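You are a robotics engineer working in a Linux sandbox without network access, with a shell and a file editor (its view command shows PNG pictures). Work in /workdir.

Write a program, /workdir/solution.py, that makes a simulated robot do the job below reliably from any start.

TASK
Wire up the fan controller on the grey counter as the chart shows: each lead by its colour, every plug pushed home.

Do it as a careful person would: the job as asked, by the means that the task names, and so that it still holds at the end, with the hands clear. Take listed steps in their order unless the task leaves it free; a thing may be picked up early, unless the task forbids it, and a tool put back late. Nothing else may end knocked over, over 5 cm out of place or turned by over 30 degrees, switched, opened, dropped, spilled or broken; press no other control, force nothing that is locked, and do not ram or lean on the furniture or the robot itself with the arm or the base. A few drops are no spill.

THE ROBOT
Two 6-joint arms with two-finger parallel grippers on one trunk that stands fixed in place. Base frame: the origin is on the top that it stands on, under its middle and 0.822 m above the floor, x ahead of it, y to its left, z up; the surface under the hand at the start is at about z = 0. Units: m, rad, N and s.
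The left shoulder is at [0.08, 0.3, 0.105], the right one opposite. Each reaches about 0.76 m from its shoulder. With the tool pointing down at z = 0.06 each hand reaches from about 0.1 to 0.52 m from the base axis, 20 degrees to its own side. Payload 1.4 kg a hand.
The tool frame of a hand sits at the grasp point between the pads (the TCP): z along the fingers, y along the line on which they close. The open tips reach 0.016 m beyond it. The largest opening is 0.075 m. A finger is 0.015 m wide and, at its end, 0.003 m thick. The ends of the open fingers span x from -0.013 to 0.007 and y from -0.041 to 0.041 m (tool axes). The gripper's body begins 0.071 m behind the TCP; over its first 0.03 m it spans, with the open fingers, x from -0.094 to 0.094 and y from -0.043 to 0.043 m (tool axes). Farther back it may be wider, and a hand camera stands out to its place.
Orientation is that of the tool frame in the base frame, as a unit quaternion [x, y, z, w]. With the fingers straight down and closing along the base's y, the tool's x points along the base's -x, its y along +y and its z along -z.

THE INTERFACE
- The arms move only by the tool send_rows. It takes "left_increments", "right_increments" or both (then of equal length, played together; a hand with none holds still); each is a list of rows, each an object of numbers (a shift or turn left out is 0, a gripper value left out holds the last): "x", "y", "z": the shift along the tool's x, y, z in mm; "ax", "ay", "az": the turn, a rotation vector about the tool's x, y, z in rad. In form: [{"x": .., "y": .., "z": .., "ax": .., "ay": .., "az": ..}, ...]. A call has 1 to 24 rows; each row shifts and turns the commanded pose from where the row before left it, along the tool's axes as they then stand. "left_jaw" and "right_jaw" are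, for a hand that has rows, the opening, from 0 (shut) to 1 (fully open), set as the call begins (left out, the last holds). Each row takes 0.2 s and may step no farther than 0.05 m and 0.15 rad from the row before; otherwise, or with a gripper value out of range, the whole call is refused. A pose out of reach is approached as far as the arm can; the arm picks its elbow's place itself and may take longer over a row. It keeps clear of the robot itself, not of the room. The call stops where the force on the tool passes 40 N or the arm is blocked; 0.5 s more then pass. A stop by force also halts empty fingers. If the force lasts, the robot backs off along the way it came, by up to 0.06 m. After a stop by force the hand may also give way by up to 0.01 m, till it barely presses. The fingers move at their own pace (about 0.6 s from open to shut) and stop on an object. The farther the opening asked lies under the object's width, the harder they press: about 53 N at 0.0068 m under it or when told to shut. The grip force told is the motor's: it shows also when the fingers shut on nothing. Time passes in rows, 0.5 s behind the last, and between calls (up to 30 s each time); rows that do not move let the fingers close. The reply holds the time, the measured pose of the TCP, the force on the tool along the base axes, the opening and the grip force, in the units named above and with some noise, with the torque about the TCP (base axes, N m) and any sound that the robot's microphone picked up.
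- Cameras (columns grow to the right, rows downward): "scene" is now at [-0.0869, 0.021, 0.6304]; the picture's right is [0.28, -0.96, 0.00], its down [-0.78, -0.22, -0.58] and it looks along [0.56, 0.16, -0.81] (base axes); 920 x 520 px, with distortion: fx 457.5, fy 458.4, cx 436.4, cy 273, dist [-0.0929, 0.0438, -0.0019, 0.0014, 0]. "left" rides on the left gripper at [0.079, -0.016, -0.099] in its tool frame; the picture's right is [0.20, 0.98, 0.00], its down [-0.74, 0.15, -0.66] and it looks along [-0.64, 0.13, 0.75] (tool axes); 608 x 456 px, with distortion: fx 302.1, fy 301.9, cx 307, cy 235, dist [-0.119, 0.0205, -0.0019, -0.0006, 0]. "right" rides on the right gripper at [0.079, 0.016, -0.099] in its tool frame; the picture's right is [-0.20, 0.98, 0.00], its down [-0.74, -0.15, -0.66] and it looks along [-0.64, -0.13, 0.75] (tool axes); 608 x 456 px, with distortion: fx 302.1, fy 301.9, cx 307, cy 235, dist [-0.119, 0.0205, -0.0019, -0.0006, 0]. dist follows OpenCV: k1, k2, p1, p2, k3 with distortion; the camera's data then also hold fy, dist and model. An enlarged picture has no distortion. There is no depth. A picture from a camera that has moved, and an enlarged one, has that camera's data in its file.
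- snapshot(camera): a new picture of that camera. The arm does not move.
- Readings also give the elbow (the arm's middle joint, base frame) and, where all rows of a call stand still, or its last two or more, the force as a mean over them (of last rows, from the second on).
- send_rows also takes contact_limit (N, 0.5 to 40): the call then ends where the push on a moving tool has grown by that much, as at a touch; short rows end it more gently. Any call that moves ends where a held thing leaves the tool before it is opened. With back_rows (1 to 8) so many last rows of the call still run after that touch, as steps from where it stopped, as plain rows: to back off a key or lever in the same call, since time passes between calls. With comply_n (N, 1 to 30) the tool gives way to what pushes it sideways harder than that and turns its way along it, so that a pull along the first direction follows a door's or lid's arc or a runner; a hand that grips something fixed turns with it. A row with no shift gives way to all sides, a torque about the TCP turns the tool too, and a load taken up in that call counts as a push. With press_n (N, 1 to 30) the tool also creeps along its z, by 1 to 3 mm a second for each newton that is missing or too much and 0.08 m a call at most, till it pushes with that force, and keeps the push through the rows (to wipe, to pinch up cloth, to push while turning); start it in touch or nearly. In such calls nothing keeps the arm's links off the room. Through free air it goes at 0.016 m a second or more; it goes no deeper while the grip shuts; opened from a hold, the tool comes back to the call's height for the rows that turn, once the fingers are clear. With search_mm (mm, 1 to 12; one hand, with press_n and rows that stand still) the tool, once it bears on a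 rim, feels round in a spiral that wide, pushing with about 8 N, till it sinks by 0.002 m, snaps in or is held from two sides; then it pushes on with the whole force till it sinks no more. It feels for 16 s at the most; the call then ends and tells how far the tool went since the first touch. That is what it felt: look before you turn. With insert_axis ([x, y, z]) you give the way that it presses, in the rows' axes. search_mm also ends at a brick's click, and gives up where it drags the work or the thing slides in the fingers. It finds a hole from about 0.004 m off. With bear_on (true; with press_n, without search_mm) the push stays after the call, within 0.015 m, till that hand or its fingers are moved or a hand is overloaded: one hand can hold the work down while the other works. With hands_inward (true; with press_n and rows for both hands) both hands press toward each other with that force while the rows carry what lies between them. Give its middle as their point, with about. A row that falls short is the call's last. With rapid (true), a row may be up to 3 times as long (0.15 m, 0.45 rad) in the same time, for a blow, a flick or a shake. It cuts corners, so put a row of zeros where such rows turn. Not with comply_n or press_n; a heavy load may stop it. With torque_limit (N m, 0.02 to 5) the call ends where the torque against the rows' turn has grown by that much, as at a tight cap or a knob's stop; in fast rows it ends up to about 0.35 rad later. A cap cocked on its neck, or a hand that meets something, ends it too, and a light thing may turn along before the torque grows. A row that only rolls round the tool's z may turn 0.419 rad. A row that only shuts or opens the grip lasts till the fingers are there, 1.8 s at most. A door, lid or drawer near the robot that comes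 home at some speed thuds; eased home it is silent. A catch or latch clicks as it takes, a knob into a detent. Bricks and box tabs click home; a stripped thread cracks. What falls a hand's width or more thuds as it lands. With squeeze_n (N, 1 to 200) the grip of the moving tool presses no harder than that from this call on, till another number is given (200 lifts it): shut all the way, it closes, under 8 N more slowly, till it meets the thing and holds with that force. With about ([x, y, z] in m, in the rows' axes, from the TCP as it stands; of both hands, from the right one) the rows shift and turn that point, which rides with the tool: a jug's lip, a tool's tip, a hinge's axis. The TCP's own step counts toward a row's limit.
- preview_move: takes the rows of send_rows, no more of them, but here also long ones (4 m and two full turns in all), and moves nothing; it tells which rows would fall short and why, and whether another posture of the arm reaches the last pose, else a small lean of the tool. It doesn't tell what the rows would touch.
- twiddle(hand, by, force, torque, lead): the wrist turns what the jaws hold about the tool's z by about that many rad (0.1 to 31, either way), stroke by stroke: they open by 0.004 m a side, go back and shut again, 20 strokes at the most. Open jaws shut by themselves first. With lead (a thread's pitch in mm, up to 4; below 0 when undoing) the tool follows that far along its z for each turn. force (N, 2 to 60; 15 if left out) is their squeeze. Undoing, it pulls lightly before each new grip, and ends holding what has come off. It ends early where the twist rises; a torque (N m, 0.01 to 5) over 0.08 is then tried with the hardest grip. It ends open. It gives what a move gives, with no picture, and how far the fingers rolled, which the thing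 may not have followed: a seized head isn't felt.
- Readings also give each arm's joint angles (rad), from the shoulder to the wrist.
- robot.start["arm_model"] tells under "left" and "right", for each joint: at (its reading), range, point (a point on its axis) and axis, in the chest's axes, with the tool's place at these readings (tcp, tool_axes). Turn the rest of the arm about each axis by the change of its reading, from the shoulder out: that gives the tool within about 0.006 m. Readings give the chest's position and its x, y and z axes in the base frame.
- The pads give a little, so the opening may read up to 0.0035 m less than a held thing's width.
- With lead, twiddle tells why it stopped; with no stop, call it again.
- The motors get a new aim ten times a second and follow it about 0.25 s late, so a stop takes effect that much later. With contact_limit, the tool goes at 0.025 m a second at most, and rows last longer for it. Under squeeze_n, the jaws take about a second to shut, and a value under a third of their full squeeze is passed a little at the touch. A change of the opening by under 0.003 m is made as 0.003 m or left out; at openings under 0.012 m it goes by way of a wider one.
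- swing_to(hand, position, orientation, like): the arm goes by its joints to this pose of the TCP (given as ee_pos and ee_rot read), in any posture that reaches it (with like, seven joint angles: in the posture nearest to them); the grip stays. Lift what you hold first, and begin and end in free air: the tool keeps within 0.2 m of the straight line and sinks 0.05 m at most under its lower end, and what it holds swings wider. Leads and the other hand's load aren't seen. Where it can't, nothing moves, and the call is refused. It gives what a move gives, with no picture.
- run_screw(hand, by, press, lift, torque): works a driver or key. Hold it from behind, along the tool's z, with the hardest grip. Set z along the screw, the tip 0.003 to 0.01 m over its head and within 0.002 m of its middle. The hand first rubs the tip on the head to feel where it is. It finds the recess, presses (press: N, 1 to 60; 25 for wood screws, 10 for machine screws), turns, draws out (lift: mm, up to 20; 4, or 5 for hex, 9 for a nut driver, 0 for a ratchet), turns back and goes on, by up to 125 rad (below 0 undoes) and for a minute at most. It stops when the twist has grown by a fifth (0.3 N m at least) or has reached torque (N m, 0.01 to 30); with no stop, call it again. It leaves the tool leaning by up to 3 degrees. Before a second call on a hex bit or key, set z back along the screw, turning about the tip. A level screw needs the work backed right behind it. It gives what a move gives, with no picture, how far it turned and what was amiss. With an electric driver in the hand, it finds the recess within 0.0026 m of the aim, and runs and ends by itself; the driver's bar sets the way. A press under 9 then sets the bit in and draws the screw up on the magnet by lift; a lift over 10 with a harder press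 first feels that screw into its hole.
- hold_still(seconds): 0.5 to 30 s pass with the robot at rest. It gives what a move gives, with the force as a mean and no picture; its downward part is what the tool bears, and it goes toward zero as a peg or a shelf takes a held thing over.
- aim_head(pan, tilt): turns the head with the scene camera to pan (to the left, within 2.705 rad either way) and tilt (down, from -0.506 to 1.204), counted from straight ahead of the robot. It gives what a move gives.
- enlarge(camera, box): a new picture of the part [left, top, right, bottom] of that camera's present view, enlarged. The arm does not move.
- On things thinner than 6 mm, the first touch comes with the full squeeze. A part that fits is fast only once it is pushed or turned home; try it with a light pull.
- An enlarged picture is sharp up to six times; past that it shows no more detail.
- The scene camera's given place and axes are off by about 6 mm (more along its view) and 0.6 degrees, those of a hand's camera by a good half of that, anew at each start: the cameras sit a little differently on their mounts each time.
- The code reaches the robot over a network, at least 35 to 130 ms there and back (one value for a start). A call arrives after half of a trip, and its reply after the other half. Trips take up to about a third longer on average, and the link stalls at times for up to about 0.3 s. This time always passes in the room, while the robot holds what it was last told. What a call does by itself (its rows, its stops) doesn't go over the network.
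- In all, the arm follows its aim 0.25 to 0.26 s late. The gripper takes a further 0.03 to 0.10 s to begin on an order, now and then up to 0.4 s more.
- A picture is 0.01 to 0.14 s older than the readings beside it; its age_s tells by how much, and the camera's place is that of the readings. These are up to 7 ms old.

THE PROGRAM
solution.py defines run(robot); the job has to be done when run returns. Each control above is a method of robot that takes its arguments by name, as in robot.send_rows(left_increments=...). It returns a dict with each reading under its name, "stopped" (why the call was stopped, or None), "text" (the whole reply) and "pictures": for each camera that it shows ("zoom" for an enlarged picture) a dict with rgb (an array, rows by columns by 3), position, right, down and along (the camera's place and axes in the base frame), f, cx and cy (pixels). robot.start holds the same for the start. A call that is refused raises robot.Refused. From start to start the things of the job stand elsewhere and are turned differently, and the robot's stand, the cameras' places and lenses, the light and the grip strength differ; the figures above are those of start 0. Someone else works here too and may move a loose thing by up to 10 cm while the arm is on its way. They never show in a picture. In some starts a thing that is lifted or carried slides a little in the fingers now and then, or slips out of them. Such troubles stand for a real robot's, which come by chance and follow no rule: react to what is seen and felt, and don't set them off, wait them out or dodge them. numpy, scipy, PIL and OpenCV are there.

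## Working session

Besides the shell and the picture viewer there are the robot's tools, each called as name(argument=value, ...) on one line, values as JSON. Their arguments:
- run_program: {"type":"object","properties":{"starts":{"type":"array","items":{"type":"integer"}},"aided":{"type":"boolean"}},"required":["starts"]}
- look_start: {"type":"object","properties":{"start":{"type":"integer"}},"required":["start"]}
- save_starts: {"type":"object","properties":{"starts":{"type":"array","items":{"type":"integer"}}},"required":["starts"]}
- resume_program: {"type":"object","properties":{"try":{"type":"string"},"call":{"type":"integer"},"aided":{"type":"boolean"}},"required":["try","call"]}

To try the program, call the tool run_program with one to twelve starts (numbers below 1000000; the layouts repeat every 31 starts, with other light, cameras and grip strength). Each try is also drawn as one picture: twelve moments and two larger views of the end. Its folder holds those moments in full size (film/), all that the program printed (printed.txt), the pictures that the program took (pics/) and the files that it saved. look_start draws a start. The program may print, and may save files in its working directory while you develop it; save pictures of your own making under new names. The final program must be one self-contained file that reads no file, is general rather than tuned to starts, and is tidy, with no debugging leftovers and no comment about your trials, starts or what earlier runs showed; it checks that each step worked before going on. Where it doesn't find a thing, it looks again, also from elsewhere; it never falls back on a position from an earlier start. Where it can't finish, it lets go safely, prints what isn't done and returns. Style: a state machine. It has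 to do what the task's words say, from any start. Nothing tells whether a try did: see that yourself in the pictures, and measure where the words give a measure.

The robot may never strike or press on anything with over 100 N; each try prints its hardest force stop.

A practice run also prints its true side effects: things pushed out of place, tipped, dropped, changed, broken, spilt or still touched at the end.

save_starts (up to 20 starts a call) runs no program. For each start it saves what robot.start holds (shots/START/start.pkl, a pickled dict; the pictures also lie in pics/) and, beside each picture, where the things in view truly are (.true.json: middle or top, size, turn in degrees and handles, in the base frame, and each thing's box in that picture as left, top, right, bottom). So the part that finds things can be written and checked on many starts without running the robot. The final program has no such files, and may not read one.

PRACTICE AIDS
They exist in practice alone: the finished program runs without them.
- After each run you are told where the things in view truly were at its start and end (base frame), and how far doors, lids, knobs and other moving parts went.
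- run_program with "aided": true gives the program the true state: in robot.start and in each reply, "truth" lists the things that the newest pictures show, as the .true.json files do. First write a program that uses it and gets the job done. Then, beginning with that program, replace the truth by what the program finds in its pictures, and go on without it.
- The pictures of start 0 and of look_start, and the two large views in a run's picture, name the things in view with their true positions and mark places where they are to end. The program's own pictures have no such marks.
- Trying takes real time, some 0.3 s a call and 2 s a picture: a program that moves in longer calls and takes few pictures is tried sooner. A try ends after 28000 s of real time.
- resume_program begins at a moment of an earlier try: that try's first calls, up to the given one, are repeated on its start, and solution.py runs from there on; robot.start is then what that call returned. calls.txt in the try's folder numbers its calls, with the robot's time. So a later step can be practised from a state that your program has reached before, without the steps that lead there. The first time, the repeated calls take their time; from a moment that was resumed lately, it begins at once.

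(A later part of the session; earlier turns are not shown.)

```bash
cd /workdir && cat dev/parts/50_job.py
```

```text
# --------------------------------------------------------------------------- the job

class Held:
    """A plug in the fingers (tool frame)."""

    def __init__(self, colour, pose, score):
        self.pose, self.score, self.angle = pose, score, pose[3]
        (self.front,), (self.axis,) = held_pose(pose[None])
        self.tip = self.front + PIN_LENGTH[colour] * self.axis
        self.pivot = self.front - (BODY - 0.002) * self.axis
        self.length = norm(self.tip - self.pivot)

    def standoff(self, lean):
        """How far the pivot is from a wall that the plug leans on, by its tip or by its front."""
        return max(self.length * np.sin(lean) + 0.0018, norm(self.front - self.pivot) * np.sin(lean) + CORNER_RADIUS)


@dataclass
class Plan:
    """How a plug is to be taken, and where to lay it down if it cannot go straight to its socket."""
    cost: float
    plug: Plug
    grip: Grip
    rest: Plug = None


@dataclass
class Seating:
    """How a hand stood as it let go of a plug that was home, and what it knew then."""
    arm: Arm
    place: np.ndarray
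    axes: np.ndarray
    plan: Plan
    held: Held
    sighting: tuple


def wall_dip(angle):
    """How far a plug's tip goes under a wall's edge: the less, the more easily it rides over if the arm overshoots."""
    return 0.012 + 0.014 * ramp(angle, 1.05, 1.3)


class Job:
    """The state machine: each state is a method that returns the next one."""

    def __init__(self, robot):
        self.robot = robot
        self.arms = {hand: Arm(robot, hand) for hand in SIDE}
        self.counter = Counter(robot)
        self.attempts, self.hoistings = dict.fromkeys(PIN_LENGTH, 0), dict.fromkeys(PIN_LENGTH, 0)
        self.colour = self.socket = self.other_end = None
        self.planner = self.plan = self.arm = self.held = self.fixture = None
        self.ring = self.ring_radius = self.level = self.stroke = None
        self.grips, self.plugs, self.tries = {}, [], []
        self.seatings, self.raised, self.reseatings = {}, [], dict.fromkeys(SOCKETS, 0)
        self.clearings = 4
        self.turnings = self.stalls = self.approaches = self.jams = self.sweeps = 0

    def run(self):
        state, setbacks = self.prepare, 0
        while state and setbacks < 150:
            try:
                state = state()
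            except (Setback, self.robot.Refused) as trouble:
                print(f"{self.colour} lead, {self.socket}: {trouble}")
                state, setbacks = self.recover, setbacks + 1
        missing = [socket for socket in SOCKETS if socket not in self.counter.seated or socket in self.raised]
        print("Not done: no plug is home in " + ", ".join(missing) if missing else "All twelve plugs are home.")

    # ---- moving about

    def travel(self, place, axes, **options):
        """Takes the working arm to a pose, clear of everything that stands on the way."""
        arm = self.arm
        way = self.counter.route(arm.hand, arm.posture, arm.solve(place, axes), self.held.tip if self.held else PINCH)
        if not arm.follow(way[1:] if arm.parked else way, **options) and (arm.stopped or norm(arm.place - place) > 0.02):
            raise Setback("the arm was stopped on its way")

    def park(self, arm):
        """Takes an arm out of the scene camera's sight; where it falls short, it first backs toward its own side."""
        for count in range(3):
            if arm.parked:
                return
            if count and not arm.stopped:
                arm.shift(np.array([0, 0.04 * SIDE[arm.hand], 0.01]))
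            if arm.follow([at_height(arm.hand, arm.posture, max(arm.place[2], 0.24)), PARK[arm.hand]], step=0.045):
                arm.align(PARK[arm.hand])
                arm.parked = True

    def use(self, arm):
        """Makes this the working arm, with the other one out of its way."""
        for other in self.arms.values():
            if other is not arm:
                self.park(other)
        self.arm = arm

    def hover(self, part, grip, height):
        """Takes the open hand to that height over a plug or cable that it has seen; returns where it will take it."""
        arm, (place, axes) = self.arm, part.grasp(grip)
        above, axes = arm.told[0] + (place - arm.place) * [1, 1, 0], axes @ arm.axes.T @ arm.told[1]
        way = [(above, axes), (above + (place[2] + height - arm.place[2]) * UP, axes)]
        if not arm.play(way, 0.012, rest=1, opening=PICK_OPENING, contact_limit=HOME_FORCE) and not arm.stopped:
            raise Setback("the hand cannot get to the lead")
        return place

    # ---- planning

    def awkwardness(self, plug, grip):
        """What it costs to work at a plug with this grip; infinite where the hand cannot get there."""
        place, axes = plug.grasp(grip)
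        for shift in (-0.05 * axes[:, 2], 0.04 * UP, 0):
            if (joints := inverse(grip.hand, place + shift, axes, 0.07)) is None:
                return np.inf
        room = self.counter.clearance(place, axes)
        if room < -0.008:
            return np.inf
        other = "left" if grip.hand == "right" else "right"
        passing = norm(link_points(other, PARK[other]) - (place - axes @ HAND), axis=1).min()
        cramped = (1.2 * ramp(room, 0.008, -0.002) + 70 * max(-room, 0) + 0.8 * ramp(joints[2], 2.45, 2.65)
                   + 2 * ramp(passing, 0.17, 0.13))
        hidden = plug.centre[2] < 0.03 and self.counter.sight_margin(place + axes @ self.arms[grip.hand].lens.origin,
                                                                     plug.centre + 0.008 * plug.axis) < 0
        return cramped + hidden + 2.4 * abs(grip.roll) + self.counter.intrusion(place, axes)

    def insertions(self, hand, tilts, margin):
        """Cost, heading and tilt of the ways for this arm to work at the present socket, the best first."""
        socket, options = self.counter.socket(self.socket), []
        home = bearing(shoulder(hand) - socket)
        for turn, tilt in product(np.linspace(-0.8, 0.8, 9), tilts):
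            axes = tool_axes(home + turn, -tilt)
            place = socket + REACH * UP - axes @ PINCH
            room = min(self.counter.clearance(place + 0.01 * UP, axes), 0.02)
            if room > margin / 2 and inverse(hand, place + 0.02 * UP - margin * direction(home), axes, 0.1) is not None:
                intrusion = self.counter.intrusion(place, axes, self.socket)
                options.append((0.01 * abs(turn) + 0.06 * tilt + 0.06 * intrusion - room, home + turn, tilt))
        return sorted(options)

    def least_angle(self, hand):
        """The least angle between fingers and plug with which this arm can work at the present socket."""
        return min(tilt for _, _, tilt in self.insertions(hand, INSERT_TILTS, 0.012))

    def wall(self, hand, angle):
        """The best case wall for standing up a plug held at that angle: a point of its edge, the way in, two tool tilts."""
        counter, options = self.counter, []
        socket, least = counter.socket(self.socket), np.clip(self.least_angle(hand) + 0.14, 0.35, 0.66)
        for (edge, normal), last, skew in product(counter.walls(), np.arange(least, 0.7, 0.1)[:3], (0, 0.3, -0.3)):
            inward, first = direction(bearing(normal) + skew), max(min(angle - EASY_LEAN, STEEPEST_TILT), last)
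            drop, out = 0.036 * np.cos(angle - first), 0.036 * np.sin(angle - first)  # from the pivot to the pin's tip
            height = drop - wall_dip(angle)
            poses = [(edge + up * UP - back * inward - axes @ PIVOT, axes) for up, back, tilt in (
                (0.06, 0.02, first), (drop, 0.006, first), (height, 0.024 + out, first),
                (height, 0.025, first), (0.036 - wall_dip(angle) + WALL_SLIDE, 0.006, last - LAST_LEAN))
                for axes in [tool_axes(bearing(inward), -tilt)]]
            tether = norm(edge - counter.socket(self.other_end)) if self.other_end in counter.seated else 0
            if tether > TETHER or angle - first > GREATEST_LEAN or any(inverse(hand, *pose, 0.08) is None for pose in poses):
                continue
            room = min(counter.clearance(place + 0.004 * UP, axes, 0.012) for place, axes in poses)
            if room > 0.004:
                detour = norm(edge - self.arms[hand].place) + 2 * norm(edge - socket) + 2 * norm(edge - shoulder(hand))
                risk = (2 * abs(skew) + 0.3 * ramp(tether, TETHER - 0.07, TETHER) + ramp(room, 0.011, 0.004)
                        + counter.intrusion(*poses[3]) + 0.5 * counter.intrusion(*poses[3], self.socket))
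                options.append((detour + risk + 1.5 * last, edge, inward, first, last))
        return min(options, key=lambda option: option[0])[1:] if options else None

    def seating_grips(self):
        """The cost of each hand and angle of grip from which a plug can be brought into the present socket."""
        grips, socket = {}, self.counter.socket(self.socket)
        for hand in SIDE:
            if ways := self.insertions(hand, INSERT_TILTS, 0.012):
                crossing = ramp(self.counter.arch_distance(np.linspace(socket, shoulder(hand), 30)).min(), 0.045, 0.035)
                grips |= {(hand, angle): 5 * ways[0][0] + crossing + 0.3 * angle
                          for angle in PICK_ANGLES if self.wall(hand, angle)}
        least = min((cost for (_, angle), cost in grips.items() if angle > np.pi / 2 - PICK_TILT), default=0)
        return {grip: 0.31 + cost - least for grip, cost in grips.items() if cost < least + 0.24}

    def seating_picks(self, plug, rolls):
        """Cost and grip of the ways to take a plug from which it can be seated."""
        return [(cost, Grip(hand, tilt, roll)) for (hand, angle), cost in self.grips.items() for roll in rolls
                if abs(tilt := np.pi / 2 - plug.dip - angle) < PICK_TILT]

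    def spots(self):
        """Places on the open counter that the present lead can reach, and a measure of the clutter there."""
        counter = self.counter
        grid = lattice(np.arange(0.10, 0.50, 0.025), np.arange(-0.35, 0.58, 0.025), [0.006])
        blocks = np.vstack([CASES, TABS, BACKDROP])
        free = (block_distance(counter.to_panel(grid), blocks) > 0.035) & (block_distance(grid, ROBOT_FEET) > 0.04)
        free &= counter.in_sight(grid)
        if self.other_end in counter.seated:
            free &= norm(grid - counter.socket(self.other_end), axis=1) < TETHER - 0.08
        return grid[free], counter.clutter([colour for colour in PIN_LENGTH if colour != self.colour])

    def resting_poses(self, plug):
        """Cost and pose of the ways for a plug to lie, the cheapest first, and how far its cable will turn it back."""
        spots, clutter = self.spots()
        trailing = spots - plug.centre + 0.14 * direction(plug.heading)
        haul = norm(spots - plug.centre, axis=1) + 0.25 * ramp(norm(trailing, axis=1), 0.13, 0.03)
        haul += sum(0.15 * ramp(norm(spots - centre, axis=1), 0.09, 0.03) for centre, _ in self.tries)
        for other in self.plugs[:2]:
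            if norm(other.centre - plug.centre) > 0.02:
                haul += 0.3 * ramp(norm(spots - other.centre, axis=1), 0.12, 0.05)
                haul += 0.2 * ramp(norm(spots - other.centre + 0.07 * other.axis, axis=1), 0.07, 0.03)
        options = []
        for heading in np.radians(np.arange(0, 360, 15)):
            axis, strains = direction(heading), wrap(bearing(trailing.T) - heading)
            crowding = np.max([ramp(clutter(spots + along * axis), 0.02, 0.008)
                               for along in (0.02, 0, -0.02, -0.04)], axis=0)
            costs = haul + 0.08 * abs(strains) + 0.03 * abs(wrap(heading - plug.heading)) + 0.15 * crowding
            options += [(cost, Plug(spot, axis), 0.8 * strain) for cost, spot, strain in zip(costs, spots, strains)]
        return sorted(options, key=lambda option: option[0])

    def ready(self, plug):
        """Whether a hand can easily take a plug that lies like this and seat it."""
        return any(self.awkwardness(plug, grip) < 0.05 for _, grip in self.seating_picks(plug, [0])[::-1])

    def lay_plan(self, plug, grip, poses, cable=None):
        """The cheapest way to lay a plug, taken itself or by its cable, where it can be taken for seating; else None."""
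        for share in (1, 0.6, 0):
            for cost, rest, spring in poses:
                turns = np.linspace(min(share * spring, 0) - 0.3, max(share * spring, 0) + 0.3, 4)
                goal = cable.carried(plug, rest) if cable else rest
                if self.awkwardness(goal, replace(grip, roll=0)) < 0.05 and all(
                        self.ready(Plug(rest.centre, direction(rest.heading + turn))) for turn in turns):
                    return Plan(1.3 - 0.5 * share + cost, cable or plug, grip, goal)
        return None

    def effort(self, part, grip):
        """The cost of taking a plug or a piece of cable with this grip; what has failed at its place costs more."""
        return self.awkwardness(part, grip) + sum(
            0.15 + 0.25 * (grip.hand == other.hand and grip.flipped == other.flipped) + 0.3 * (grip == other)
            for centre, other in self.tries if norm(centre - part.centre) < 0.015)

    def lay_plans(self, plug, poses):
        """The best way for each hand, either way round, to take a plug and lay it in one of these poses."""
        found = []
        for hand, flipped in product(SIDE, (False, True)):
            effort, grip = min(((self.effort(plug, grip := Grip(hand, tilt, roll, flipped)), grip)
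                                for tilt in LAY_TILTS for roll in PICK_ROLLS), key=lambda option: option[0])
            if effort < np.inf and (plan := self.lay_plan(plug, grip, poses)):
                found.append(replace(plan, cost=plan.cost + effort))
        return found

    def plans(self, plug):
        """Ways to get this plug into a hand that can seat it."""
        found = [Plan(cost + self.effort(plug, grip), plug, grip) for cost, grip in self.seating_picks(plug, PICK_ROLLS)]
        if all(plan.cost > 0.9 for plan in found):
            found += self.lay_plans(plug, self.resting_poses(plug))
        if all(plan.cost > 1.7 for plan in found):
            found += self.tug_plans(plug)
        haul = 1.5 * norm(plug.centre - self.counter.socket(self.socket))
        return [replace(plan, cost=plan.cost + haul) for plan in found if plan.cost < np.inf]

    def twin(self, plug):
        """The other plug of a lead that is loose at both ends."""
        return max(self.plugs[:2], key=lambda other: norm(other.centre - plug.centre))

    def leaves_well(self, plug):
        """Whether a lead's other plug will stay where it can be taken, while this one goes to the present socket."""
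        other = self.twin(plug)
        far = self.socket.startswith("controller") and norm(other.centre - self.counter.socket(self.socket)) > 0.22
        clinging = self.planner == self.spread_plans
        return self.counter.in_the_open(other) and (far and not clinging or norm(other.centre - plug.centre) > 0.11)
< truncated lines 264-585 >
...e(planned.centre), planned.axis)
        place, axes = cable.grasp(grip)
        self.travel(place - 0.05 * axes[:, 2], axes, opening=PICK_OPENING)
        for height, reach in ((0.022, 0.03), (0.012, 0.012)):
            view = arm.look_at(cable.centre, 300)
            mask = view.colour_map(self.colour, arm.grey * np.median(view.rgb) / arm.grey.mean())
            if pieces := [(centre, axis) for centre, axis in find_cable(view, mask, cable.centre, reach)
                          if abs(axis @ cable.axis) > 0.8]:
                centre, axis = min(pieces, key=lambda piece: norm(piece[0] - cable.centre))
                cable = Cable(centre + (cable.centre - centre) @ axis * axis, axis * np.sign(axis @ cable.axis))
            place = self.hover(cable, grip, height)
        arm.lower(place - 0.004 * UP)
        arm.grip(0, squeeze_n=CABLE_GRIP)
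        if not 0.0008 < arm.opening < 0.0045:
            raise Setback("the fingers missed the cable, or took another with it")
        arm.rise(0.04)
        return self.hoist if self.planner == self.hoist_plans else self.lay_down

    def hoist(self):
        """Lifts the lead by its middle till other leads have slid off its ends, and lays it out again on top of them."""
        arm, cable = self.arm, self.plan.plug
        start, (place, axes) = arm.posture, arm.told
        up = (LEAD_LENGTH - 0.02 - self.shorter_end(cable)) * UP
        out = 0.9 * (np.mean([plug.centre for plug in self.plugs[:2]], axis=0) - cable.centre)
        forth = self.plan.rest.centre - cable.centre
        for goals in ([place + rise * up for rise in (0.33, 0.67, 1)],
                      [place + forth + across * out + rise * up
                       for across, rise in ((0.5, 1), (1, 1), (0.9, 0.7), (0.55, 0.5), (0.2, 0.27))]):
            postures = [inverse(arm.hand, goal, axes, 0.05) for goal in goals]
            postures = [moved(arm.hand, start, goal) if joints is None else joints for goal, joints in zip(goals, postures)]
            arm.follow([joints for joints in postures if joints is not None], step=0.015, rest=4)
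        return self.lay_down

    def lay_down(self):
        """Puts the plug where a hand can take it for seating."""
        arm, plan = self.arm, self.plan
        place, axes = plan.rest.grasp(replace(plan.grip, roll=0))
        place = arm.own_place(place)
        self.travel(place + 0.04 * UP, axes)
        arm.lower(place)
        arm.grip(PICK_OPENING)
        arm.rise(0.05)
        return self.survey

    def stand(self):
        """Unless the plug stands upright enough in the fingers, feels for a case's top with it and dips it by the wall."""
        arm, held = self.arm, self.held
        if not (0.010 < held.pose[0] < 0.0295 and abs(held.pose[1] + 0.003) < 0.009):
            raise Setback("the plug sits badly in the fingers")
        self.fixture = self.wall(arm.hand, held.angle)
        upright = self.fixture[3] + 0.2 + 0.05 * self.turnings if self.fixture else np.inf
        if held.angle < min(upright, STEEPEST_TILT + 0.04):
            return self.carry
        self.turnings += 1
        if self.turnings > 5 or not self.fixture or held.pivot[0] < -0.0085 - 0.001 * (self.turnings - 1):
            raise Setback("the plug cannot be stood up in the fingers")
        edge, inward, tilt, _ = self.fixture
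        axes, spot = tool_axes(bearing(inward), -tilt), arm.own_place(edge) + 0.014 * inward
        self.travel(spot + 0.035 * UP - axes @ held.tip, axes)
        arm.steer(held.tip, spot + 0.014 * UP, step=0.008)
        touched = not arm.lower(arm.place - 0.03 * UP)
        place, axes = arm.place, arm.axes
        arm.shift(0.012 * UP, rest=1)
        self.sight_held(held.pose, DOUBT_TAKEN)  # the touch turns it a little
        held = self.held
        if touched:
            spot[2] = (place + axes @ held.tip)[2] + 0.001
        arm.steer(held.tip, spot + 0.008 * UP - 0.034 * inward, step=0.008)
        spot[2] -= wall_dip(held.angle) + 0.004 * max(self.turnings - 2, 0)
        arm.steer(held.tip, spot - 0.034 * inward, step=0.006)
        self.fixture = spot[2], *self.fixture[1:]
        return self.swing

    def swing(self):
        """Leads the hand over the plug's tip in a light grip, so that the wall swings the plug upright."""
        arm, held = self.arm, self.held
        level, inward, first, last = self.fixture
        for count in range(8):
            before = arm.where(held.tip)
            arm.shift(0.007 * inward + np.clip(level - before[2], -0.003, 0.003) * UP,
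                      step=0.004, rest=1)
            if count and (arm.where(held.tip) - before) @ inward < 0.003:
                break
        start, lean = arm.where(held.pivot), np.arcsin(arm.axes @ held.axis @ inward)
        wall = start + held.standoff(lean) * inward + (level - start[2]) * UP
        arm.shift(-0.005 * inward, step=0.004)
        arm.grip(0, squeeze_n=LIGHT_GRIP)
        goal = (last if held.angle - last < GREATEST_SWING else held.angle - PART_SWING) - 0.07 * self.stalls
        tilt = min(goal - LAST_LEAN, first)
        for done, part in pairwise([0, 0.3, 0.55, 0.75, 0.9, 1] + [1] * self.stalls):
            turn = Rotation.from_rotvec((part - done) * (first - tilt) * np.cross(inward, UP)).as_matrix()
            left = lean + part * (goal - tilt - lean)
            height = held.length * np.cos(left) + WALL_SLIDE * min(0.2 + part, 1)
            arm.steer(held.pivot, wall - held.standoff(left) * inward + height * UP, turn, 0.003)
            if not arm.holds_plug():
                break
        arm.grip(0, squeeze_n=FIRM_GRIP)
        arm.shift(-0.012 * inward)
        arm.rise(0.035)
        self.sight_held(held.pose + [0.002, -0.002, 0, goal + 0.05 - held.angle, 0, 0], DOUBT_TAKEN)
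        self.stalls += held.angle - self.held.angle < 0.14
        return self.stand

    def carry(self):
        """Brings the plug over its socket."""
        arm, socket = self.arm, self.counter.socket(self.socket)
        self.ring, self.ring_radius, self.level = arm.own_place(socket), RING_RADIUS, np.eye(3)
        self.jams = 0
        ways = self.insertions(arm.hand, [self.held.angle], 0)
        if not ways:
            raise Setback("the socket is out of reach with this grip")
        for aside, turn in ((0, 0), (0.016, 0), (-0.016, 0), (0, 0.5), (0, -0.5)):
            heading = min((heading for _, heading, _ in ways), key=lambda heading: abs(heading - ways[0][1] - turn))
            axes = tool_axes(heading, -self.held.angle)
            self.travel(self.ring + 0.04 * UP + aside * axes[:, 1] - axes @ self.held.tip, axes)
            arm.settle(-0.012 * UP)
            if self.sight_socket(RING_SOUGHT, 330):
                break
        else:
            raise Setback("the socket is not seen under the plug")
        self.sight_held(self.held.pose, DOUBT_TAKEN / 2)
        arm.offsets.append((socket, self.ring - socket))
        return self.aim

    def aim(self):
        """Brings the pin's tip over the hole and sets the plug straight; corrections shrink where the arm overshoots."""
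        arm, gain, last, resting = self.arm, 1.0, np.zeros(3), self.arm.force[2]
        self.approaches += 1
        if self.approaches > 10:
            raise Setback("the plug does not go in")
        for count in range(8):
            if self.held.angle > STEEPEST_TILT + 0.1:
                return self.stand
            if self.held.angle < INSERT_TILTS[0] - 0.15:
                raise Setback("the plug has folded in the fingers")
            straight = self.lean < 0.025 + 0.004 * count
            if count and straight and self.miss < 0.0007 + 0.0001 * count and -0.007 < self.depth < -0.001:
                break
            turn = np.eye(3) if straight else turn_between(self.axes @ self.held.axis, self.way_in)
            error = self.to_hole + (0.004 if self.depth > -0.018 else 0.008) * UP
            if error @ last < -0.3 * (last @ last):
                gain = max(0.6 * gain, 0.4)
            swing = (np.eye(3) - turn) @ self.axes @ self.held.tip
            arm.settle(gain * error + swing, turn)
            if arm.force[2] - resting > ENTRY_FORCE:
                arm.shift(0.012 * UP, step=0.004, rest=1)
                self.sight_held(self.held.pose, DOUBT_TAKEN)
                return self.carry
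            if not self.sight_socket(RING_KNOWN if count or self.approaches > 1 else RING_NEARED):
                return self.carry
            last = error
        return self.enter

    def enter(self):
        """Lowers the pin into the hole; one that rests on the rim looks sunk too, but sinks no deeper under a push."""
        stroke = self.stroke = Stroke(self.arm, self.held.tip, -self.depth)
        stroke.advance(5, TOUCH_FORCE)
        seen = self.sight_socket(RING_KNOWN)
        before, aside = self.sunk
        if not seen or before > -0.001 and aside < 0.0013:
            stroke.advance(4, max(ENTRY_FORCE, stroke.force + 3))
            seen &= self.sight_socket(RING_KNOWN)
            sunk, aside = self.sunk
            if not seen or stroke.snapped or aside < 0.0015 and sunk > np.clip(before + 0.001, 0.002, 0.005):
                return self.push
        if stroke.touched and self.lean < 0.1:
            self.gauge_ring()
        return self.withdraw

    def push(self):
        """Pushes the plug till it has snapped in or is down on the ring; one that stops just short bears on a cable."""
        stroke = self.stroke
        for _ in range(6):
            firm = stroke.advance(3, GREATEST_FORCE)
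            if firm and (stroke.snapped or self.sight_socket(RING_KNOWN)
                         and self.sunk[0] > PIN_LENGTH[self.colour] - 0.0008 and self.sunk[1] < 0.001):
                return self.confirm
            if firm or not stroke.snapped and self.sight_socket(RING_KNOWN) and self.lean > 0.14:
                break
        self.jams += 1
        sunk, aside = self.sunk
        caught = sunk > max(PIN_LENGTH[self.colour] - 0.0065, 0.005) and aside < 0.001 and self.lean < 0.14
        return self.sweep if caught else self.withdraw

    def confirm(self):
        """Takes the load off the plug; one that springs back out has a cable caught under it."""
        self.stroke.ease()
        self.ring, before = self.arm.place + self.axes @ self.held.front, self.held
        seen = self.sight_socket(RING_KNOWN) and self.held is not before and self.held.score > before.score - 0.2
        short = seen and self.sunk[0] < PIN_LENGTH[self.colour] - 0.0011
        if short and (self.sweeps < 3 or self.attempts[self.colour] < 12):
            return self.sweep
        return self.release

    def sweep(self):
        """Pulls the plug out again and pushes the cables away from the socket with its pin, farther each time."""
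        arm, start, axes = self.arm, self.stroke.start, self.stroke.axes
        self.sweeps += 1
        arm.play([(start + 0.008 * UP, axes)], 0.003, rest=1)
        if self.sweeps > 3:
            raise Setback("a cable stays caught under the plug")
        for turn in np.radians([180, 0, 90, -90]):
            way = direction(bearing(axes[:, 0]) + turn)
            reach = max(reach for reach in np.arange(0, 0.021 + 0.015 * self.sweeps, 0.005) if not reach
                        or self.counter.clearance(start + reach * way + 0.006 * UP, axes, 0.012) > 0.008)
            if reach > 0.015:
                arm.play([(start + 0.005 * way - 0.001 * UP, axes), (start + reach * way - 0.003 * UP, axes)], 0.005)
                arm.play([(start + 0.004 * UP, axes)], 0.01)
        arm.play([(start + 0.025 * UP, axes)], 0.01)
        self.sight_held(self.held.pose, DOUBT_TAKEN)
        return self.carry

    def withdraw(self):
        """Lifts the pin off the socket; after a jam, high enough for a fresh look at the whole plug."""
        arm, stroke = self.arm, self.stroke
        jammed = self.sunk[0] > 0.004 or self.lean > 0.1
        for rise in (0.014, 0.024) if jammed else (0.001, 0.008, 0.014):
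            arm.play([(stroke.start + rise * UP, stroke.axes)], 0.003, rest=2)
            if self.sight_socket(*(RING_SOUGHT, 280) if jammed else (RING_KNOWN,)) and self.depth < -0.002:
                break
        if jammed:
            self.sight_held(self.held.pose, DOUBT_TAKEN)
        return self.aim

    def release(self):
        """Lets go of a plug that is home."""
        arm = self.arm
        self.counter.seated[self.socket] = self.colour
        self.seatings[self.socket] = Seating(arm, arm.place, self.stroke.axes, self.plan, self.held,
                                             (self.ring, self.ring_radius, self.level))
        self.tries.clear()
        arm.grip(PICK_OPENING)
        arm.shift(-0.08 * arm.axes[:, 2], step=0.01, contact_limit=5)
        return self.survey

    def reseat(self):
        """Takes hold of a plug that has been drawn partly out, just as the hand let go of it, to push it home again."""
        print(f"The plug in {self.socket} stands high.")
        was = self.seatings[self.socket]
        arm, self.plan, self.held = was.arm, was.plan, None
        self.reseatings[self.socket] += 1
        self.use(arm)
        self.travel(was.place - 0.06 * was.axes[:, 2], was.axes, opening=WIDE_OPENING)
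        resting = arm.force[2]
        for back in (0.045, 0.033, 0.022, 0.011, 0, 0):
            arm.steer(np.zeros(3), was.place + 0.003 * UP - back * was.axes[:, 2])
            if arm.force[2] - resting > ENTRY_FORCE:
                raise Setback("the fingers do not get down round the plug")
        arm.grip(0, squeeze_n=FIRM_GRIP)
        if not arm.holds_plug():
            raise Setback("the fingers missed the plug")
        del self.counter.seated[self.socket]
        self.held, (self.ring, self.ring_radius, self.level) = was.held, was.sighting
        self.sight_held(was.held.pose, DOUBT_TAKEN)
        self.turnings = self.stalls = self.approaches = self.jams = self.sweeps = 0
        self.stroke = Stroke(arm, self.held.tip, 0.001, PIN_LENGTH[self.colour])
        return self.push

    def recover(self):
        """Lifts the hand clear; a plug that it still holds goes back on the open counter."""
        arm, plan = self.arm, self.plan
        if not arm or arm.parked:
            return self.survey
        if arm.holds_plug() and not plan.rest:
            arm.grip(0, squeeze_n=FIRM_GRIP)
            arm.rise(0.04, 0.005)
            here = Plug(arm.place * [1, 1, 0], direction(bearing(arm.axes[:, 0])))
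            self.plan = self.lay_plan(here, Grip(arm.hand, 0.55), self.resting_poses(here))
            if self.plan:
                return self.lay_down
        arm.grip(PICK_OPENING, squeeze_n=FIRM_GRIP)
        arm.rise(0.04)
        return self.survey

    def finish(self):
        """Leaves both hands open and clear of the work."""
        for arm in self.arms.values():
            self.park(arm)
        return None


def run(robot):
    Job(robot).run()
```

run_program(starts=[248,249,250,251,252,253,254,255,256,273])

```text
start 248: the program ran to its end; ended at 2075 s after 1645 calls; force stops 0; side effects: none; picture: runs/074_start248/film.png
truly, at the start (base frame, m): yellow lead middle [0.345, 0.491, 0.002]; yellow plug middle [0.366, 0.359, 0.006], turned -162.0 degrees; yellow plug middle [0.408, 0.373, 0.006], turned 18.0 degrees; green lead middle [0.235, -0.189, 0.002]; green plug middle [0.204, -0.059, 0.006], turned -176.0 degrees; green plug middle [0.248, -0.056, 0.006], turned 4.0 degrees; white lead middle [0.417, -0.247, 0.002]; white plug middle [0.403, -0.115, 0.006], turned 176.0 degrees; white plug middle [0.447, -0.118, 0.006], turned -4.0 degrees; blue lead middle [0.207, 0.465, 0.002]; blue plug middle [0.186, 0.335, 0.006], turned -180.0 degrees; blue plug middle [0.23, 0.336, 0.006], turned -180.0 degrees; red lead middle [0.262, 0.169, 0.002]; red plug middle [0.234, 0.041, 0.006], turned 178.0 degrees; red plug middle [0.278, 0.039, 0.006], turned 143.0 degrees; orange lead middle [0.355, -0.226, 0.002]
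truly, at the end (base frame, m): yellow lead middle [0.457, 0.293, 0.06]; yellow plug middle [0.52, 0.378, 0.052], turned 156.0 degrees; yellow plug middle [0.337, 0.23, 0.052], turned 145.0 degrees; green lead middle [0.43, 0.255, 0.049]; green plug middle [0.52, 0.322, 0.052], turned 116.0 degrees; green plug middle [0.337, 0.18, 0.052], turned -47.0 degrees; white lead middle [0.414, 0.176, 0.057]; white plug middle [0.337, 0.13, 0.052], turned -54.0 degrees; white plug middle [0.52, 0.2, 0.052], turned -124.0 degrees; blue lead middle [0.458, 0.028, 0.069]; blue plug middle [0.52, 0.07, 0.054], turned 120.0 degrees; blue plug middle [0.337, 0.08, 0.054], turned 165.0 degrees; red lead middle [0.446, 0.012, 0.054]; red plug middle [0.52, -0.062, 0.054], turned 94.0 degrees; red plug middle [0.337, 0.03, 0.054], turned -110.0 degrees; orange lead middle [0.528, -0.195, 0.06]
The plug in battery POWER stands high.
white lead, controller ALARM: the plug is not where it was
The plug in blower FAN stands high.
The plug in buzzer ALARM stands high.
The plug in controller PIT stands high.
The plug in hub PIT stands high.
All twelve plugs are home.
calls 1645 time 2072.6

start 249: the program ran to its end; ended at 2496 s after 2048 calls; force stops 0; side effects: none; picture: runs/074_start249/film.png
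truly, at the start (base frame, m): yellow lead middle [0.324, 0.489, 0.002]; yellow plug middle [0.358, 0.359, 0.006], turned -156.0 degrees; yellow plug middle [0.398, 0.377, 0.006], turned 24.0 degrees; green lead middle [0.182, -0.105, 0.002]; green plug middle [0.132, 0.019, 0.006], turned -167.0 degrees; green plug middle [0.175, 0.028, 0.006], turned 12.0 degrees; white lead middle [0.356, -0.216, 0.002]; white plug middle [0.406, -0.092, 0.006], turned 149.0 degrees; white plug middle [0.444, -0.115, 0.006], turned -31.0 degrees; blue lead middle [0.198, 0.488, 0.002]; blue plug middle [0.229, 0.36, 0.006], turned -176.0 degrees; red lead middle [0.262, 0.132, 0.002]; red plug middle [0.219, 0.01, 0.006], turned 164.0 degrees; red plug middle [0.262, -0.001, 0.006], turned 163.0 degrees; orange lead middle [0.276, -0.212, 0.002]; orange plug middle [0.293, -0.082, 0.006], turned 163.0 degrees
truly, at the end (base frame, m): yellow lead middle [0.457, 0.277, 0.064]; yellow plug middle [0.52, 0.378, 0.052], turned 121.0 degrees; yellow plug middle [0.337, 0.23, 0.052], turned 142.0 degrees; green lead middle [0.408, 0.219, 0.083]; green plug middle [0.337, 0.18, 0.052], turned 30.0 degrees; green plug middle [0.519, 0.322, 0.052], turned 157.0 degrees; white lead middle [0.441, 0.179, 0.057]; white plug middle [0.52, 0.2, 0.052], turned -172.0 degrees; white plug middle [0.337, 0.131, 0.052], turned 173.0 degrees; blue lead middle [0.434, 0.01, 0.068]; blue plug middle [0.52, 0.07, 0.054], turned 117.0 degrees; blue plug middle [0.337, 0.08, 0.054], turned 161.0 degrees; red lead middle [0.428, -0.026, 0.054]; red plug middle [0.52, -0.062, 0.054], turned -39.0 degrees; red plug middle [0.338, 0.029, 0.055], turned -105.0 degrees; orange lead middle [0.507, -0.141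, 0.069]
red lead, battery POWER: the plug is not properly in the fingers
red lead, battery POWER: the socket is out of reach with this grip
The plug in controller ALARM stands high.
The plug in controller MEAT stands high.
The plug in battery POWER stands high.
The plug in controller FAN stands high.
blue lead, controller FAN: the plug cannot be stood up in the fingers
All twelve plugs are home.
calls 2048 time 2494.2

start 250: the program ran to its end; ended at 2114 s after 1644 calls; force stops 0; side effects: none; picture: runs/074_start250/film.png
truly, at the start (base frame, m): yellow lead middle [0.354, 0.481, 0.002]; yellow plug middle [0.385, 0.352, 0.006], turned -157.0 degrees; yellow plug middle [0.425, 0.369, 0.006], turned 23.0 degrees; green lead middle [0.23, -0.13, 0.002]; green plug middle [0.227, 0.003, 0.006], turned 172.0 degrees; green plug middle [0.27, -0.003, 0.006], turned -8.0 degrees; white lead middle [0.375, -0.201, 0.004]; white plug middle [0.401, -0.07, 0.006], turned -37.0 degrees; white plug middle [0.441, -0.085, 0.006], turned -17.0 degrees; blue lead middle [0.204, 0.493, 0.002]; blue plug middle [0.236, 0.366, 0.006], turned -176.0 degrees; red lead middle [0.229, 0.216, 0.002]; red plug middle [0.178, 0.095, 0.006], turned 166.0 degrees; red plug middle [0.22, 0.085, 0.006], turned 131.0 degrees; orange lead middle [0.384, -0.181, 0.004]; orange plug middle [0.301, -0.082, 0.006], turned 24.0 degrees
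truly, at the end (base frame, m): yellow lead middle [0.478, 0.363, 0.088]; yellow plug middle [0.52, 0.428, 0.052], turned 163.0 degrees; yellow plug middle [0.337, 0.28, 0.052], turned -126.0 degrees; green lead middle [0.407, 0.289, 0.068]; green plug middle [0.519, 0.372, 0.052], turned -70.0 degrees; green plug middle [0.337, 0.23, 0.052], turned 25.0 degrees; white lead middle [0.433, 0.212, 0.055]; white plug middle [0.337, 0.18, 0.052], turned -45.0 degrees; white plug middle [0.52, 0.25, 0.052], turned -163.0 degrees; blue lead middle [0.437, 0.052, 0.084]; blue plug middle [0.52, 0.119, 0.055], turned 114.0 degrees; blue plug middle [0.337, 0.13, 0.054], turned 142.0 degrees; red lead middle [0.46, 0.056, 0.06]; red plug middle [0.519, -0.012, 0.054], turned -44.0 degrees; red plug middle [0.337, 0.08, 0.054], turned -149.0 degrees; orange lead middle [0.531, -0.143, 0.063]
The plug in blower FAN stands high.
The plug in buzzer ALARM stands high.
orange lead, grill LIGHT: the plug cannot be stood up in the fingers
All twelve plugs are home.
calls 1644 time 2111.3

start 251: the program ran to its end; ended at 2979 s after 2269 calls; force stops 0; side effects: none; picture: runs/074_start251/film.png
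truly, at the start (base frame, m): yellow lead middle [0.404, 0.501, 0.002]; yellow plug middle [0.346, 0.381, 0.006], turned -19.0 degrees; yellow plug middle [0.383, 0.369, 0.006], turned 163.0 degrees; green lead middle [0.183, -0.156, 0.002]; green plug middle [0.122, -0.041, 0.006], turned -158.0 degrees; green plug middle [0.161, -0.023, 0.006], turned -167.0 degrees; white lead middle [0.376, -0.185, 0.002]; white plug middle [0.396, -0.053, 0.006], turned 162.0 degrees; white plug middle [0.438, -0.067, 0.006], turned -18.0 degrees; blue lead middle [0.302, 0.411, 0.002]; blue plug middle [0.214, 0.311, 0.006], turned 146.0 degrees; blue plug middle [0.254, 0.292, 0.006], turned 148.0 degrees; red lead middle [0.164, 0.096, 0.002]; red plug middle [0.213, -0.026, 0.006], turned -149.0 degrees; red plug middle [0.25, -0.002, 0.006], turned 48.0 degrees; orange lead middle [0.284, -0.252, 0.002]
truly, at the end (base frame, m): yellow lead middle [0.453, 0.285, 0.052]; yellow plug middle [0.337, 0.23, 0.052], turned 146.0 degrees; yellow plug middle [0.52, 0.378, 0.052], turned -24.0 degrees; green lead middle [0.437, 0.232, 0.062]; green plug middle [0.519, 0.322, 0.052], turned 162.0 degrees; green plug middle [0.337, 0.18, 0.052], turned -45.0 degrees; white lead middle [0.392, 0.174, 0.061]; white plug middle [0.519, 0.2, 0.052], turned -35.0 degrees; white plug middle [0.337, 0.13, 0.052], turned -11.0 degrees; blue lead middle [0.443, 0.001, 0.081]; blue plug middle [0.52, 0.07, 0.054], turned 119.0 degrees; blue plug middle [0.337, 0.08, 0.054], turned 142.0 degrees; red lead middle [0.425, -0.05, 0.054]; red plug middle [0.52, -0.062, 0.054], turned -173.0 degrees; red plug middle [0.337, 0.03, 0.054], turned 160.0 degrees; orange lead middle [0.497, -0.179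, 0.049]
The plug in battery POWER stands high.
red lead, battery POWER: the plug has left the fingers
red lead, battery POWER: the fingers missed the cable, or took another with it
red lead, battery POWER: the fingers missed the cable, or took another with it
red lead, battery POWER: the fingers missed the cable, or took another with it
red lead, battery POWER: the fingers missed the cable, or took another with it
red lead, battery POWER: the fingers missed the cable, or took another with it
red lead, battery POWER: the fingers missed the cable, or took another with it
red lead, battery POWER: the fingers missed the cable, or took another with it
white lead, buzzer ALARM: the plug is not properly in the fingers
The plug in controller MEAT stands high.
The plug in hub MEAT stands high.
All twelve plugs are home.
calls 2269 time 2977.2

start 252: the program ran to its end; ended at 2414 s after 1944 calls; force stops 0; side effects: none; picture: runs/074_start252/film.png
truly, at the start (base frame, m): yellow lead middle [0.448, 0.578, 0.002]; yellow plug middle [0.375, 0.466, 0.006], turned 156.0 degrees; yellow plug middle [0.415, 0.448, 0.006], turned -24.0 degrees; green lead middle [0.13, -0.005, 0.002]; green plug middle [0.117, 0.128, 0.006], turned 176.0 degrees; green plug middle [0.161, 0.125, 0.006], turned -4.0 degrees; white lead middle [0.416, -0.151, 0.002]; white plug middle [0.402, -0.019, 0.006], turned 177.0 degrees; white plug middle [0.446, -0.021, 0.006], turned -3.0 degrees; blue lead middle [0.185, 0.512, 0.002]; blue plug middle [0.157, 0.383, 0.006], turned 177.0 degrees; blue plug middle [0.201, 0.382, 0.006], turned 177.0 degrees; red lead middle [0.269, 0.232, 0.002]; red plug middle [0.221, 0.114, 0.006], turned 159.0 degrees; red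 plug middle [0.262, 0.099, 0.006], turned 158.0 degrees; orange lead middle [0.336, -0.144, 0.002]
truly, at the end (base frame, m): yellow lead middle [0.457, 0.408, 0.067]; yellow plug middle [0.52, 0.478, 0.052], turned 121.0 degrees; yellow plug middle [0.337, 0.33, 0.052], turned -165.0 degrees; green lead middle [0.416, 0.347, 0.059]; green plug middle [0.52, 0.422, 0.052], turned -154.0 degrees; green plug middle [0.337, 0.28, 0.052], turned -17.0 degrees; white lead middle [0.427, 0.245, 0.06]; white plug middle [0.337, 0.23, 0.052], turned -41.0 degrees; white plug middle [0.519, 0.3, 0.052], turned 142.0 degrees; blue lead middle [0.478, 0.145, 0.082]; blue plug middle [0.337, 0.18, 0.054], turned 130.0 degrees; blue plug middle [0.519, 0.17, 0.054], turned -52.0 degrees; red lead middle [0.46, 0.132, 0.059]; red plug middle [0.337, 0.13, 0.054], turned 164.0 degrees; red plug middle [0.519, 0.038, 0.054], turned -179.0 degrees; orange lead middle [0.545, -0.113, 0.077]
The plug in controller POWER has come out.
white lead, controller ALARM: the hand cannot get to the lead
white lead, buzzer ALARM: the plug is not properly in the fingers
white lead, buzzer ALARM: the plug is not properly in the fingers
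white lead, buzzer ALARM: the plug is not properly in the fingers
white lead, buzzer ALARM: the hand cannot get to the lead
white lead, buzzer ALARM: the fingers do not get down round the plug
The plug in controller ALARM stands high.
All twelve plugs are home.
calls 1944 time 2412.6

start 253: the program ran to its end; ended at 2679 s after 2121 calls; force stops 0; side effects: none; picture: runs/074_start253/film.png
truly, at the start (base frame, m): yellow lead middle [0.479, 0.461, 0.002]; yellow plug middle [0.384, 0.367, 0.006], turned 144.0 degrees; yellow plug middle [0.42, 0.341, 0.006], turned -36.0 degrees; green lead middle [0.178, -0.184, 0.002]; green plug middle [0.222, -0.058, 0.006], turned 150.0 degrees; green plug middle [0.261, -0.079, 0.006], turned -31.0 degrees; white lead middle [0.453, -0.2, 0.002]; white plug middle [0.412, -0.076, 0.006], turned -166.0 degrees; white plug middle [0.454, -0.065, 0.006], turned 15.0 degrees; blue lead middle [0.233, 0.431, 0.002]; blue plug middle [0.262, 0.303, 0.006], turned -158.0 degrees; blue plug middle [0.302, 0.32, 0.006], turned -158.0 degrees; red lead middle [0.193, 0.287, 0.002]; red plug middle [0.211, 0.157, 0.006], turned -163.0 degrees; red plug middle [0.253, 0.17, 0.006], turned 162.0 degrees; orange lead middle [0.294, -0.098, 0.004]
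truly, at the end (base frame, m): yellow lead middle [0.476, 0.254, 0.106]; yellow plug middle [0.52, 0.378, 0.052], turned 111.0 degrees; yellow plug middle [0.337, 0.23, 0.052], turned 143.0 degrees; green lead middle [0.414, 0.267, 0.058]; green plug middle [0.337, 0.18, 0.052], turned -49.0 degrees; green plug middle [0.52, 0.322, 0.052], turned -155.0 degrees; white lead middle [0.439, 0.119, 0.062]; white plug middle [0.52, 0.2, 0.052], turned -171.0 degrees; white plug middle [0.337, 0.13, 0.052], turned -52.0 degrees; blue lead middle [0.398, 0.059, 0.085]; blue plug middle [0.337, 0.08, 0.054], turned 118.0 degrees; blue plug middle [0.519, 0.07, 0.054], turned 163.0 degrees; red lead middle [0.458, 0.029, 0.075]; red plug middle [0.52, -0.062, 0.054], turned 141.0 degrees; red plug middle [0.337, 0.03, 0.054], turned 163.0 degrees; orange lead middle [0.59, -0.161, 0.087]
white lead, controller ALARM: the hand cannot get to the lead
white lead, controller ALARM: the fingers do not get down round the plug
The plug in battery POWER stands high.
white lead, controller ALARM: the fingers do not get down round the plug
white lead, controller ALARM: the fingers do not get down round the plug
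white lead, controller ALARM: the fingers do not get down round the plug
The plug in controller ALARM stands high.
The plug in grill LIGHT stands high.
yellow lead, hub PIT: the fingers missed the cable, or took another with it
All twelve plugs are home.
calls 2121 time 2677.2

start 254: the program ran to its end; ended at 2275 s after 1771 calls; force stops 0; side effects: none; picture: runs/074_start254/film.png
truly, at the start (base frame, m): yellow lead middle [0.326, 0.611, 0.002]; yellow plug middle [0.32, 0.477, 0.006], turned -173.0 degrees; yellow plug middle [0.364, 0.482, 0.006], turned 7.0 degrees; green lead middle [0.131, -0.053, 0.002]; green plug middle [0.156, 0.078, 0.006], turned 160.0 degrees; green plug middle [0.197, 0.063, 0.006], turned -20.0 degrees; white lead middle [0.428, -0.134, 0.002]; white plug middle [0.393, -0.006, 0.006], turned -174.0 degrees; white plug middle [0.437, -0.001, 0.006], turned 6.0 degrees; blue lead middle [0.209, 0.549, 0.002]; blue plug middle [0.18, 0.421, 0.006], turned 177.0 degrees; blue plug middle [0.224, 0.419, 0.006], turned 177.0 degrees; red lead middle [0.251, 0.195, 0.002]; red plug middle [0.234, 0.064, 0.006], turned -178.0 degrees; red plug middle [0.278, 0.066, 0.006], turned 147.0 degrees; orange lead middle [0.35, -0.145, 0.002]
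truly, at the end (base frame, m): yellow lead middle [0.479, 0.41, 0.087]; yellow plug middle [0.52, 0.478, 0.052], turned 169.0 degrees; yellow plug middle [0.337, 0.33, 0.052], turned -150.0 degrees; green lead middle [0.425, 0.33, 0.066]; green plug middle [0.52, 0.422, 0.052], turned 163.0 degrees; green plug middle [0.337, 0.28, 0.052], turned -25.0 degrees; white lead middle [0.445, 0.211, 0.073]; white plug middle [0.337, 0.23, 0.052], turned -31.0 degrees; white plug middle [0.52, 0.3, 0.052], turned 59.0 degrees; blue lead middle [0.46, 0.189, 0.057]; blue plug middle [0.52, 0.17, 0.054], turned 121.0 degrees; blue plug middle [0.337, 0.18, 0.054], turned -178.0 degrees; red lead middle [0.436, 0.096, 0.057]; red plug middle [0.52, 0.038, 0.054], turned -40.0 degrees; red plug middle [0.337, 0.13, 0.054], turned -101.0 degrees; orange lead middle [0.497, -0.1, 0.055]
The plug in battery POWER stands high.
white lead, controller ALARM: the fingers do not get down round the plug
The plug in buzzer ALARM stands high.
orange lead, battery LIGHT: the plug is not where it was
orange lead, battery LIGHT: the plug is not where it was
The plug in hub PIT stands high.
All twelve plugs are home.
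calls 1771 time 2271.7

start 255: the program ran to its end; ended at 1988 s after 1640 calls; force stops 0; side effects: none; picture: runs/074_start255/film.png
truly, at the start (base frame, m): yellow lead middle [0.427, 0.486, 0.002]; yellow plug middle [0.412, 0.354, 0.006], turned -177.0 degrees; yellow plug middle [0.456, 0.356, 0.006], turned 3.0 degrees; green lead middle [0.192, -0.169, 0.002]; green plug middle [0.232, -0.042, 0.006], turned 153.0 degrees; green plug middle [0.271, -0.062, 0.006], turned -27.0 degrees; white lead middle [0.421, -0.191, 0.002]; white plug middle [0.394, -0.06, 0.006], turned -178.0 degrees; white plug middle [0.438, -0.058, 0.006], turned 2.0 degrees; blue lead middle [0.203, 0.485, 0.002]; blue plug middle [0.247, 0.362, 0.006], turned -151.0 degrees; blue plug middle [0.286, 0.383, 0.006], turned -151.0 degrees; red lead middle [0.262, 0.164, 0.002]; red plug middle [0.229, 0.04, 0.006], turned 169.0 degrees; red plug middle [0.273, 0.032, 0.006], turned 167.0 degrees; orange lead middle [0.356, -0.254, 0.002]
truly, at the end (base frame, m): yellow lead middle [0.463, 0.28, 0.066]; yellow plug middle [0.52, 0.378, 0.052], turned 126.0 degrees; yellow plug middle [0.337, 0.23, 0.052], turned 147.0 degrees; green lead middle [0.431, 0.227, 0.07]; green plug middle [0.52, 0.322, 0.052], turned 163.0 degrees; green plug middle [0.337, 0.18, 0.052], turned -41.0 degrees; white lead middle [0.443, 0.119, 0.058]; white plug middle [0.52, 0.2, 0.052], turned -33.0 degrees; white plug middle [0.337, 0.13, 0.052], turned -37.0 degrees; blue lead middle [0.47, 0.061, 0.075]; blue plug middle [0.52, 0.07, 0.054], turned 121.0 degrees; blue plug middle [0.337, 0.08, 0.054], turned 152.0 degrees; red lead middle [0.46, 0.033, 0.077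]; red plug middle [0.52, -0.062, 0.054], turned 138.0 degrees; red plug middle [0.337, 0.03, 0.054], turned -111.0 degrees; orange lead middle [0.547, -0.211, 0.081]
The plug in controller ALARM stands high.
The plug in battery LIGHT stands high.
The plug in controller MEAT stands high.
The plug in controller PIT stands high.
All twelve plugs are home.
calls 1640 time 1985.6

start 256: the program ran to its end; ended at 2608 s after 2161 calls; force stops 0; side effects: none; picture: runs/074_start256/film.png
truly, at the start (base frame, m): yellow lead middle [0.459, 0.418, 0.003]; yellow plug middle [0.4, 0.305, 0.006], turned 152.0 degrees; yellow plug middle [0.439, 0.284, 0.006], turned 152.0 degrees; green lead middle [0.207, -0.076, 0.002]; green plug middle [0.118, 0.023, 0.006], turned -148.0 degrees; green plug middle [0.155, 0.047, 0.006], turned 32.0 degrees; white lead middle [0.454, -0.194, 0.002]; white plug middle [0.408, -0.074, 0.006], turned -159.0 degrees; white plug middle [0.449, -0.058, 0.006], turned 21.0 degrees; blue lead middle [0.292, 0.489, 0.002]; blue plug middle [0.222, 0.378, 0.006], turned 158.0 degrees; blue plug middle [0.263, 0.361, 0.006], turned 158.0 degrees; red lead middle [0.205, 0.123, 0.002]; red plug middle [0.214, -0.008, 0.006], turned -166.0 degrees; red plug middle [0.256, 0.002, 0.006], turned -179.0 degrees; orange lead middle [0.332, -0.191, 0.002]
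truly, at the end (base frame, m): yellow lead middle [0.466, 0.315, 0.08]; yellow plug middle [0.337, 0.23, 0.052], turned 8.0 degrees; yellow plug middle [0.52, 0.378, 0.052], turned -116.0 degrees; green lead middle [0.404, 0.257, 0.053]; green plug middle [0.337, 0.18, 0.052], turned -31.0 degrees; green plug middle [0.52, 0.322, 0.052], turned -108.0 degrees; white lead middle [0.41, 0.178, 0.063]; white plug middle [0.337, 0.13, 0.052], turned -14.0 degrees; white plug middle [0.52, 0.2, 0.052], turned -127.0 degrees; blue lead middle [0.455, 0.024, 0.068]; blue plug middle [0.52, 0.07, 0.054], turned 118.0 degrees; blue plug middle [0.338, 0.079, 0.055], turned 162.0 degrees; red lead middle [0.433, -0.003, 0.059]; red plug middle [0.52, -0.062, 0.054], turned 51.0 degrees; red plug middle [0.337, 0.03, 0.055], turned -149.0 degrees; orange lead middle [0.543, -0.218, 0.077]
white lead, controller ALARM: the plug is not where it was
orange lead, battery LIGHT: the place is out of reach
green lead, controller MEAT: the fingers do not get down round the plug
green lead, controller MEAT: the fingers do not get down round the plug
green lead, controller MEAT: the fingers do not get down round the plug
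green lead, controller MEAT: the fingers missed the cable, or took another with it
green lead, controller MEAT: the fingers do not get down round the plug
green lead, controller MEAT: the plug cannot be stood up in the fingers
The plug in hub MEAT stands high.
The plug in controller FAN stands high.
The plug in blower FAN stands high.
The plug in hub PIT stands high.
All twelve plugs are home.
calls 2161 time 2606.7

start 273: the program ran to its end; ended at 2182 s after 1727 calls; force stops 0; side effects: none; picture: runs/074_start273/film.png
truly, at the start (base frame, m): yellow lead middle [0.421, 0.586, 0.002]; yellow plug middle [0.344, 0.478, 0.006], turned 154.0 degrees; yellow plug middle [0.383, 0.458, 0.006], turned -26.0 degrees; green lead middle [0.25, -0.087, 0.005]; green plug middle [0.182, 0.026, 0.006], turned 30.0 degrees; green plug middle [0.206, 0.034, 0.006], turned 21.0 degrees; white lead middle [0.405, -0.147, 0.002]; white plug middle [0.392, -0.015, 0.006], turned 176.0 degrees; white plug middle [0.436, -0.018, 0.006], turned -4.0 degrees; blue lead middle [0.098, 0.481, 0.002]; red lead middle [0.263, 0.328, 0.002]; red plug middle [0.197, 0.215, 0.006], turned 160.0 degrees; red plug middle [0.238, 0.2, 0.006], turned 124.0 degrees; orange lead middle [0.229, 0.003, 0.007]; orange plug middle [0.155, 0.114, 0.006], turned 34.0 degrees; orange plug middle [0.213, 0.123, 0.006], turned 4.0 degrees
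truly, at the end (base frame, m): yellow lead middle [0.486, 0.372, 0.087]; yellow plug middle [0.52, 0.478, 0.052], turned 123.0 degrees; yellow plug middle [0.337, 0.33, 0.052], turned -151.0 degrees; green lead middle [0.423, 0.371, 0.058]; green plug middle [0.52, 0.422, 0.052], turned 27.0 degrees; green plug middle [0.337, 0.28, 0.052], turned -162.0 degrees; white lead middle [0.454, 0.27, 0.053]; white plug middle [0.337, 0.23, 0.052], turned -34.0 degrees; white plug middle [0.52, 0.3, 0.052], turned 57.0 degrees; blue lead middle [0.449, 0.108, 0.062]; blue plug middle [0.52, 0.17, 0.054], turned 131.0 degrees; blue plug middle [0.337, 0.18, 0.054], turned 162.0 degrees; red lead middle [0.475, 0.102, 0.064]; red plug middle [0.337, 0.13, 0.054], turned 125.0 degrees; red plug middle [0.52, 0.038, 0.054], turned -176.0 degrees; orange lead middle [0.508, -0.069, 0.067]
orange lead, battery LIGHT: the fingers missed the cable, or took another with it
blue lead, controller FAN: the plug cannot be stood up in the fingers
white lead, buzzer ALARM: the fingers do not get down round the plug
white lead, buzzer ALARM: the fingers do not get down round the plug
yellow lead, hub PIT: the plug cannot be stood up in the fingers
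yellow lead, hub PIT: the plug cannot be stood up in the fingers
The plug in hub PIT stands high.
All twelve plugs are home.
calls 1727 time 2179.5
```

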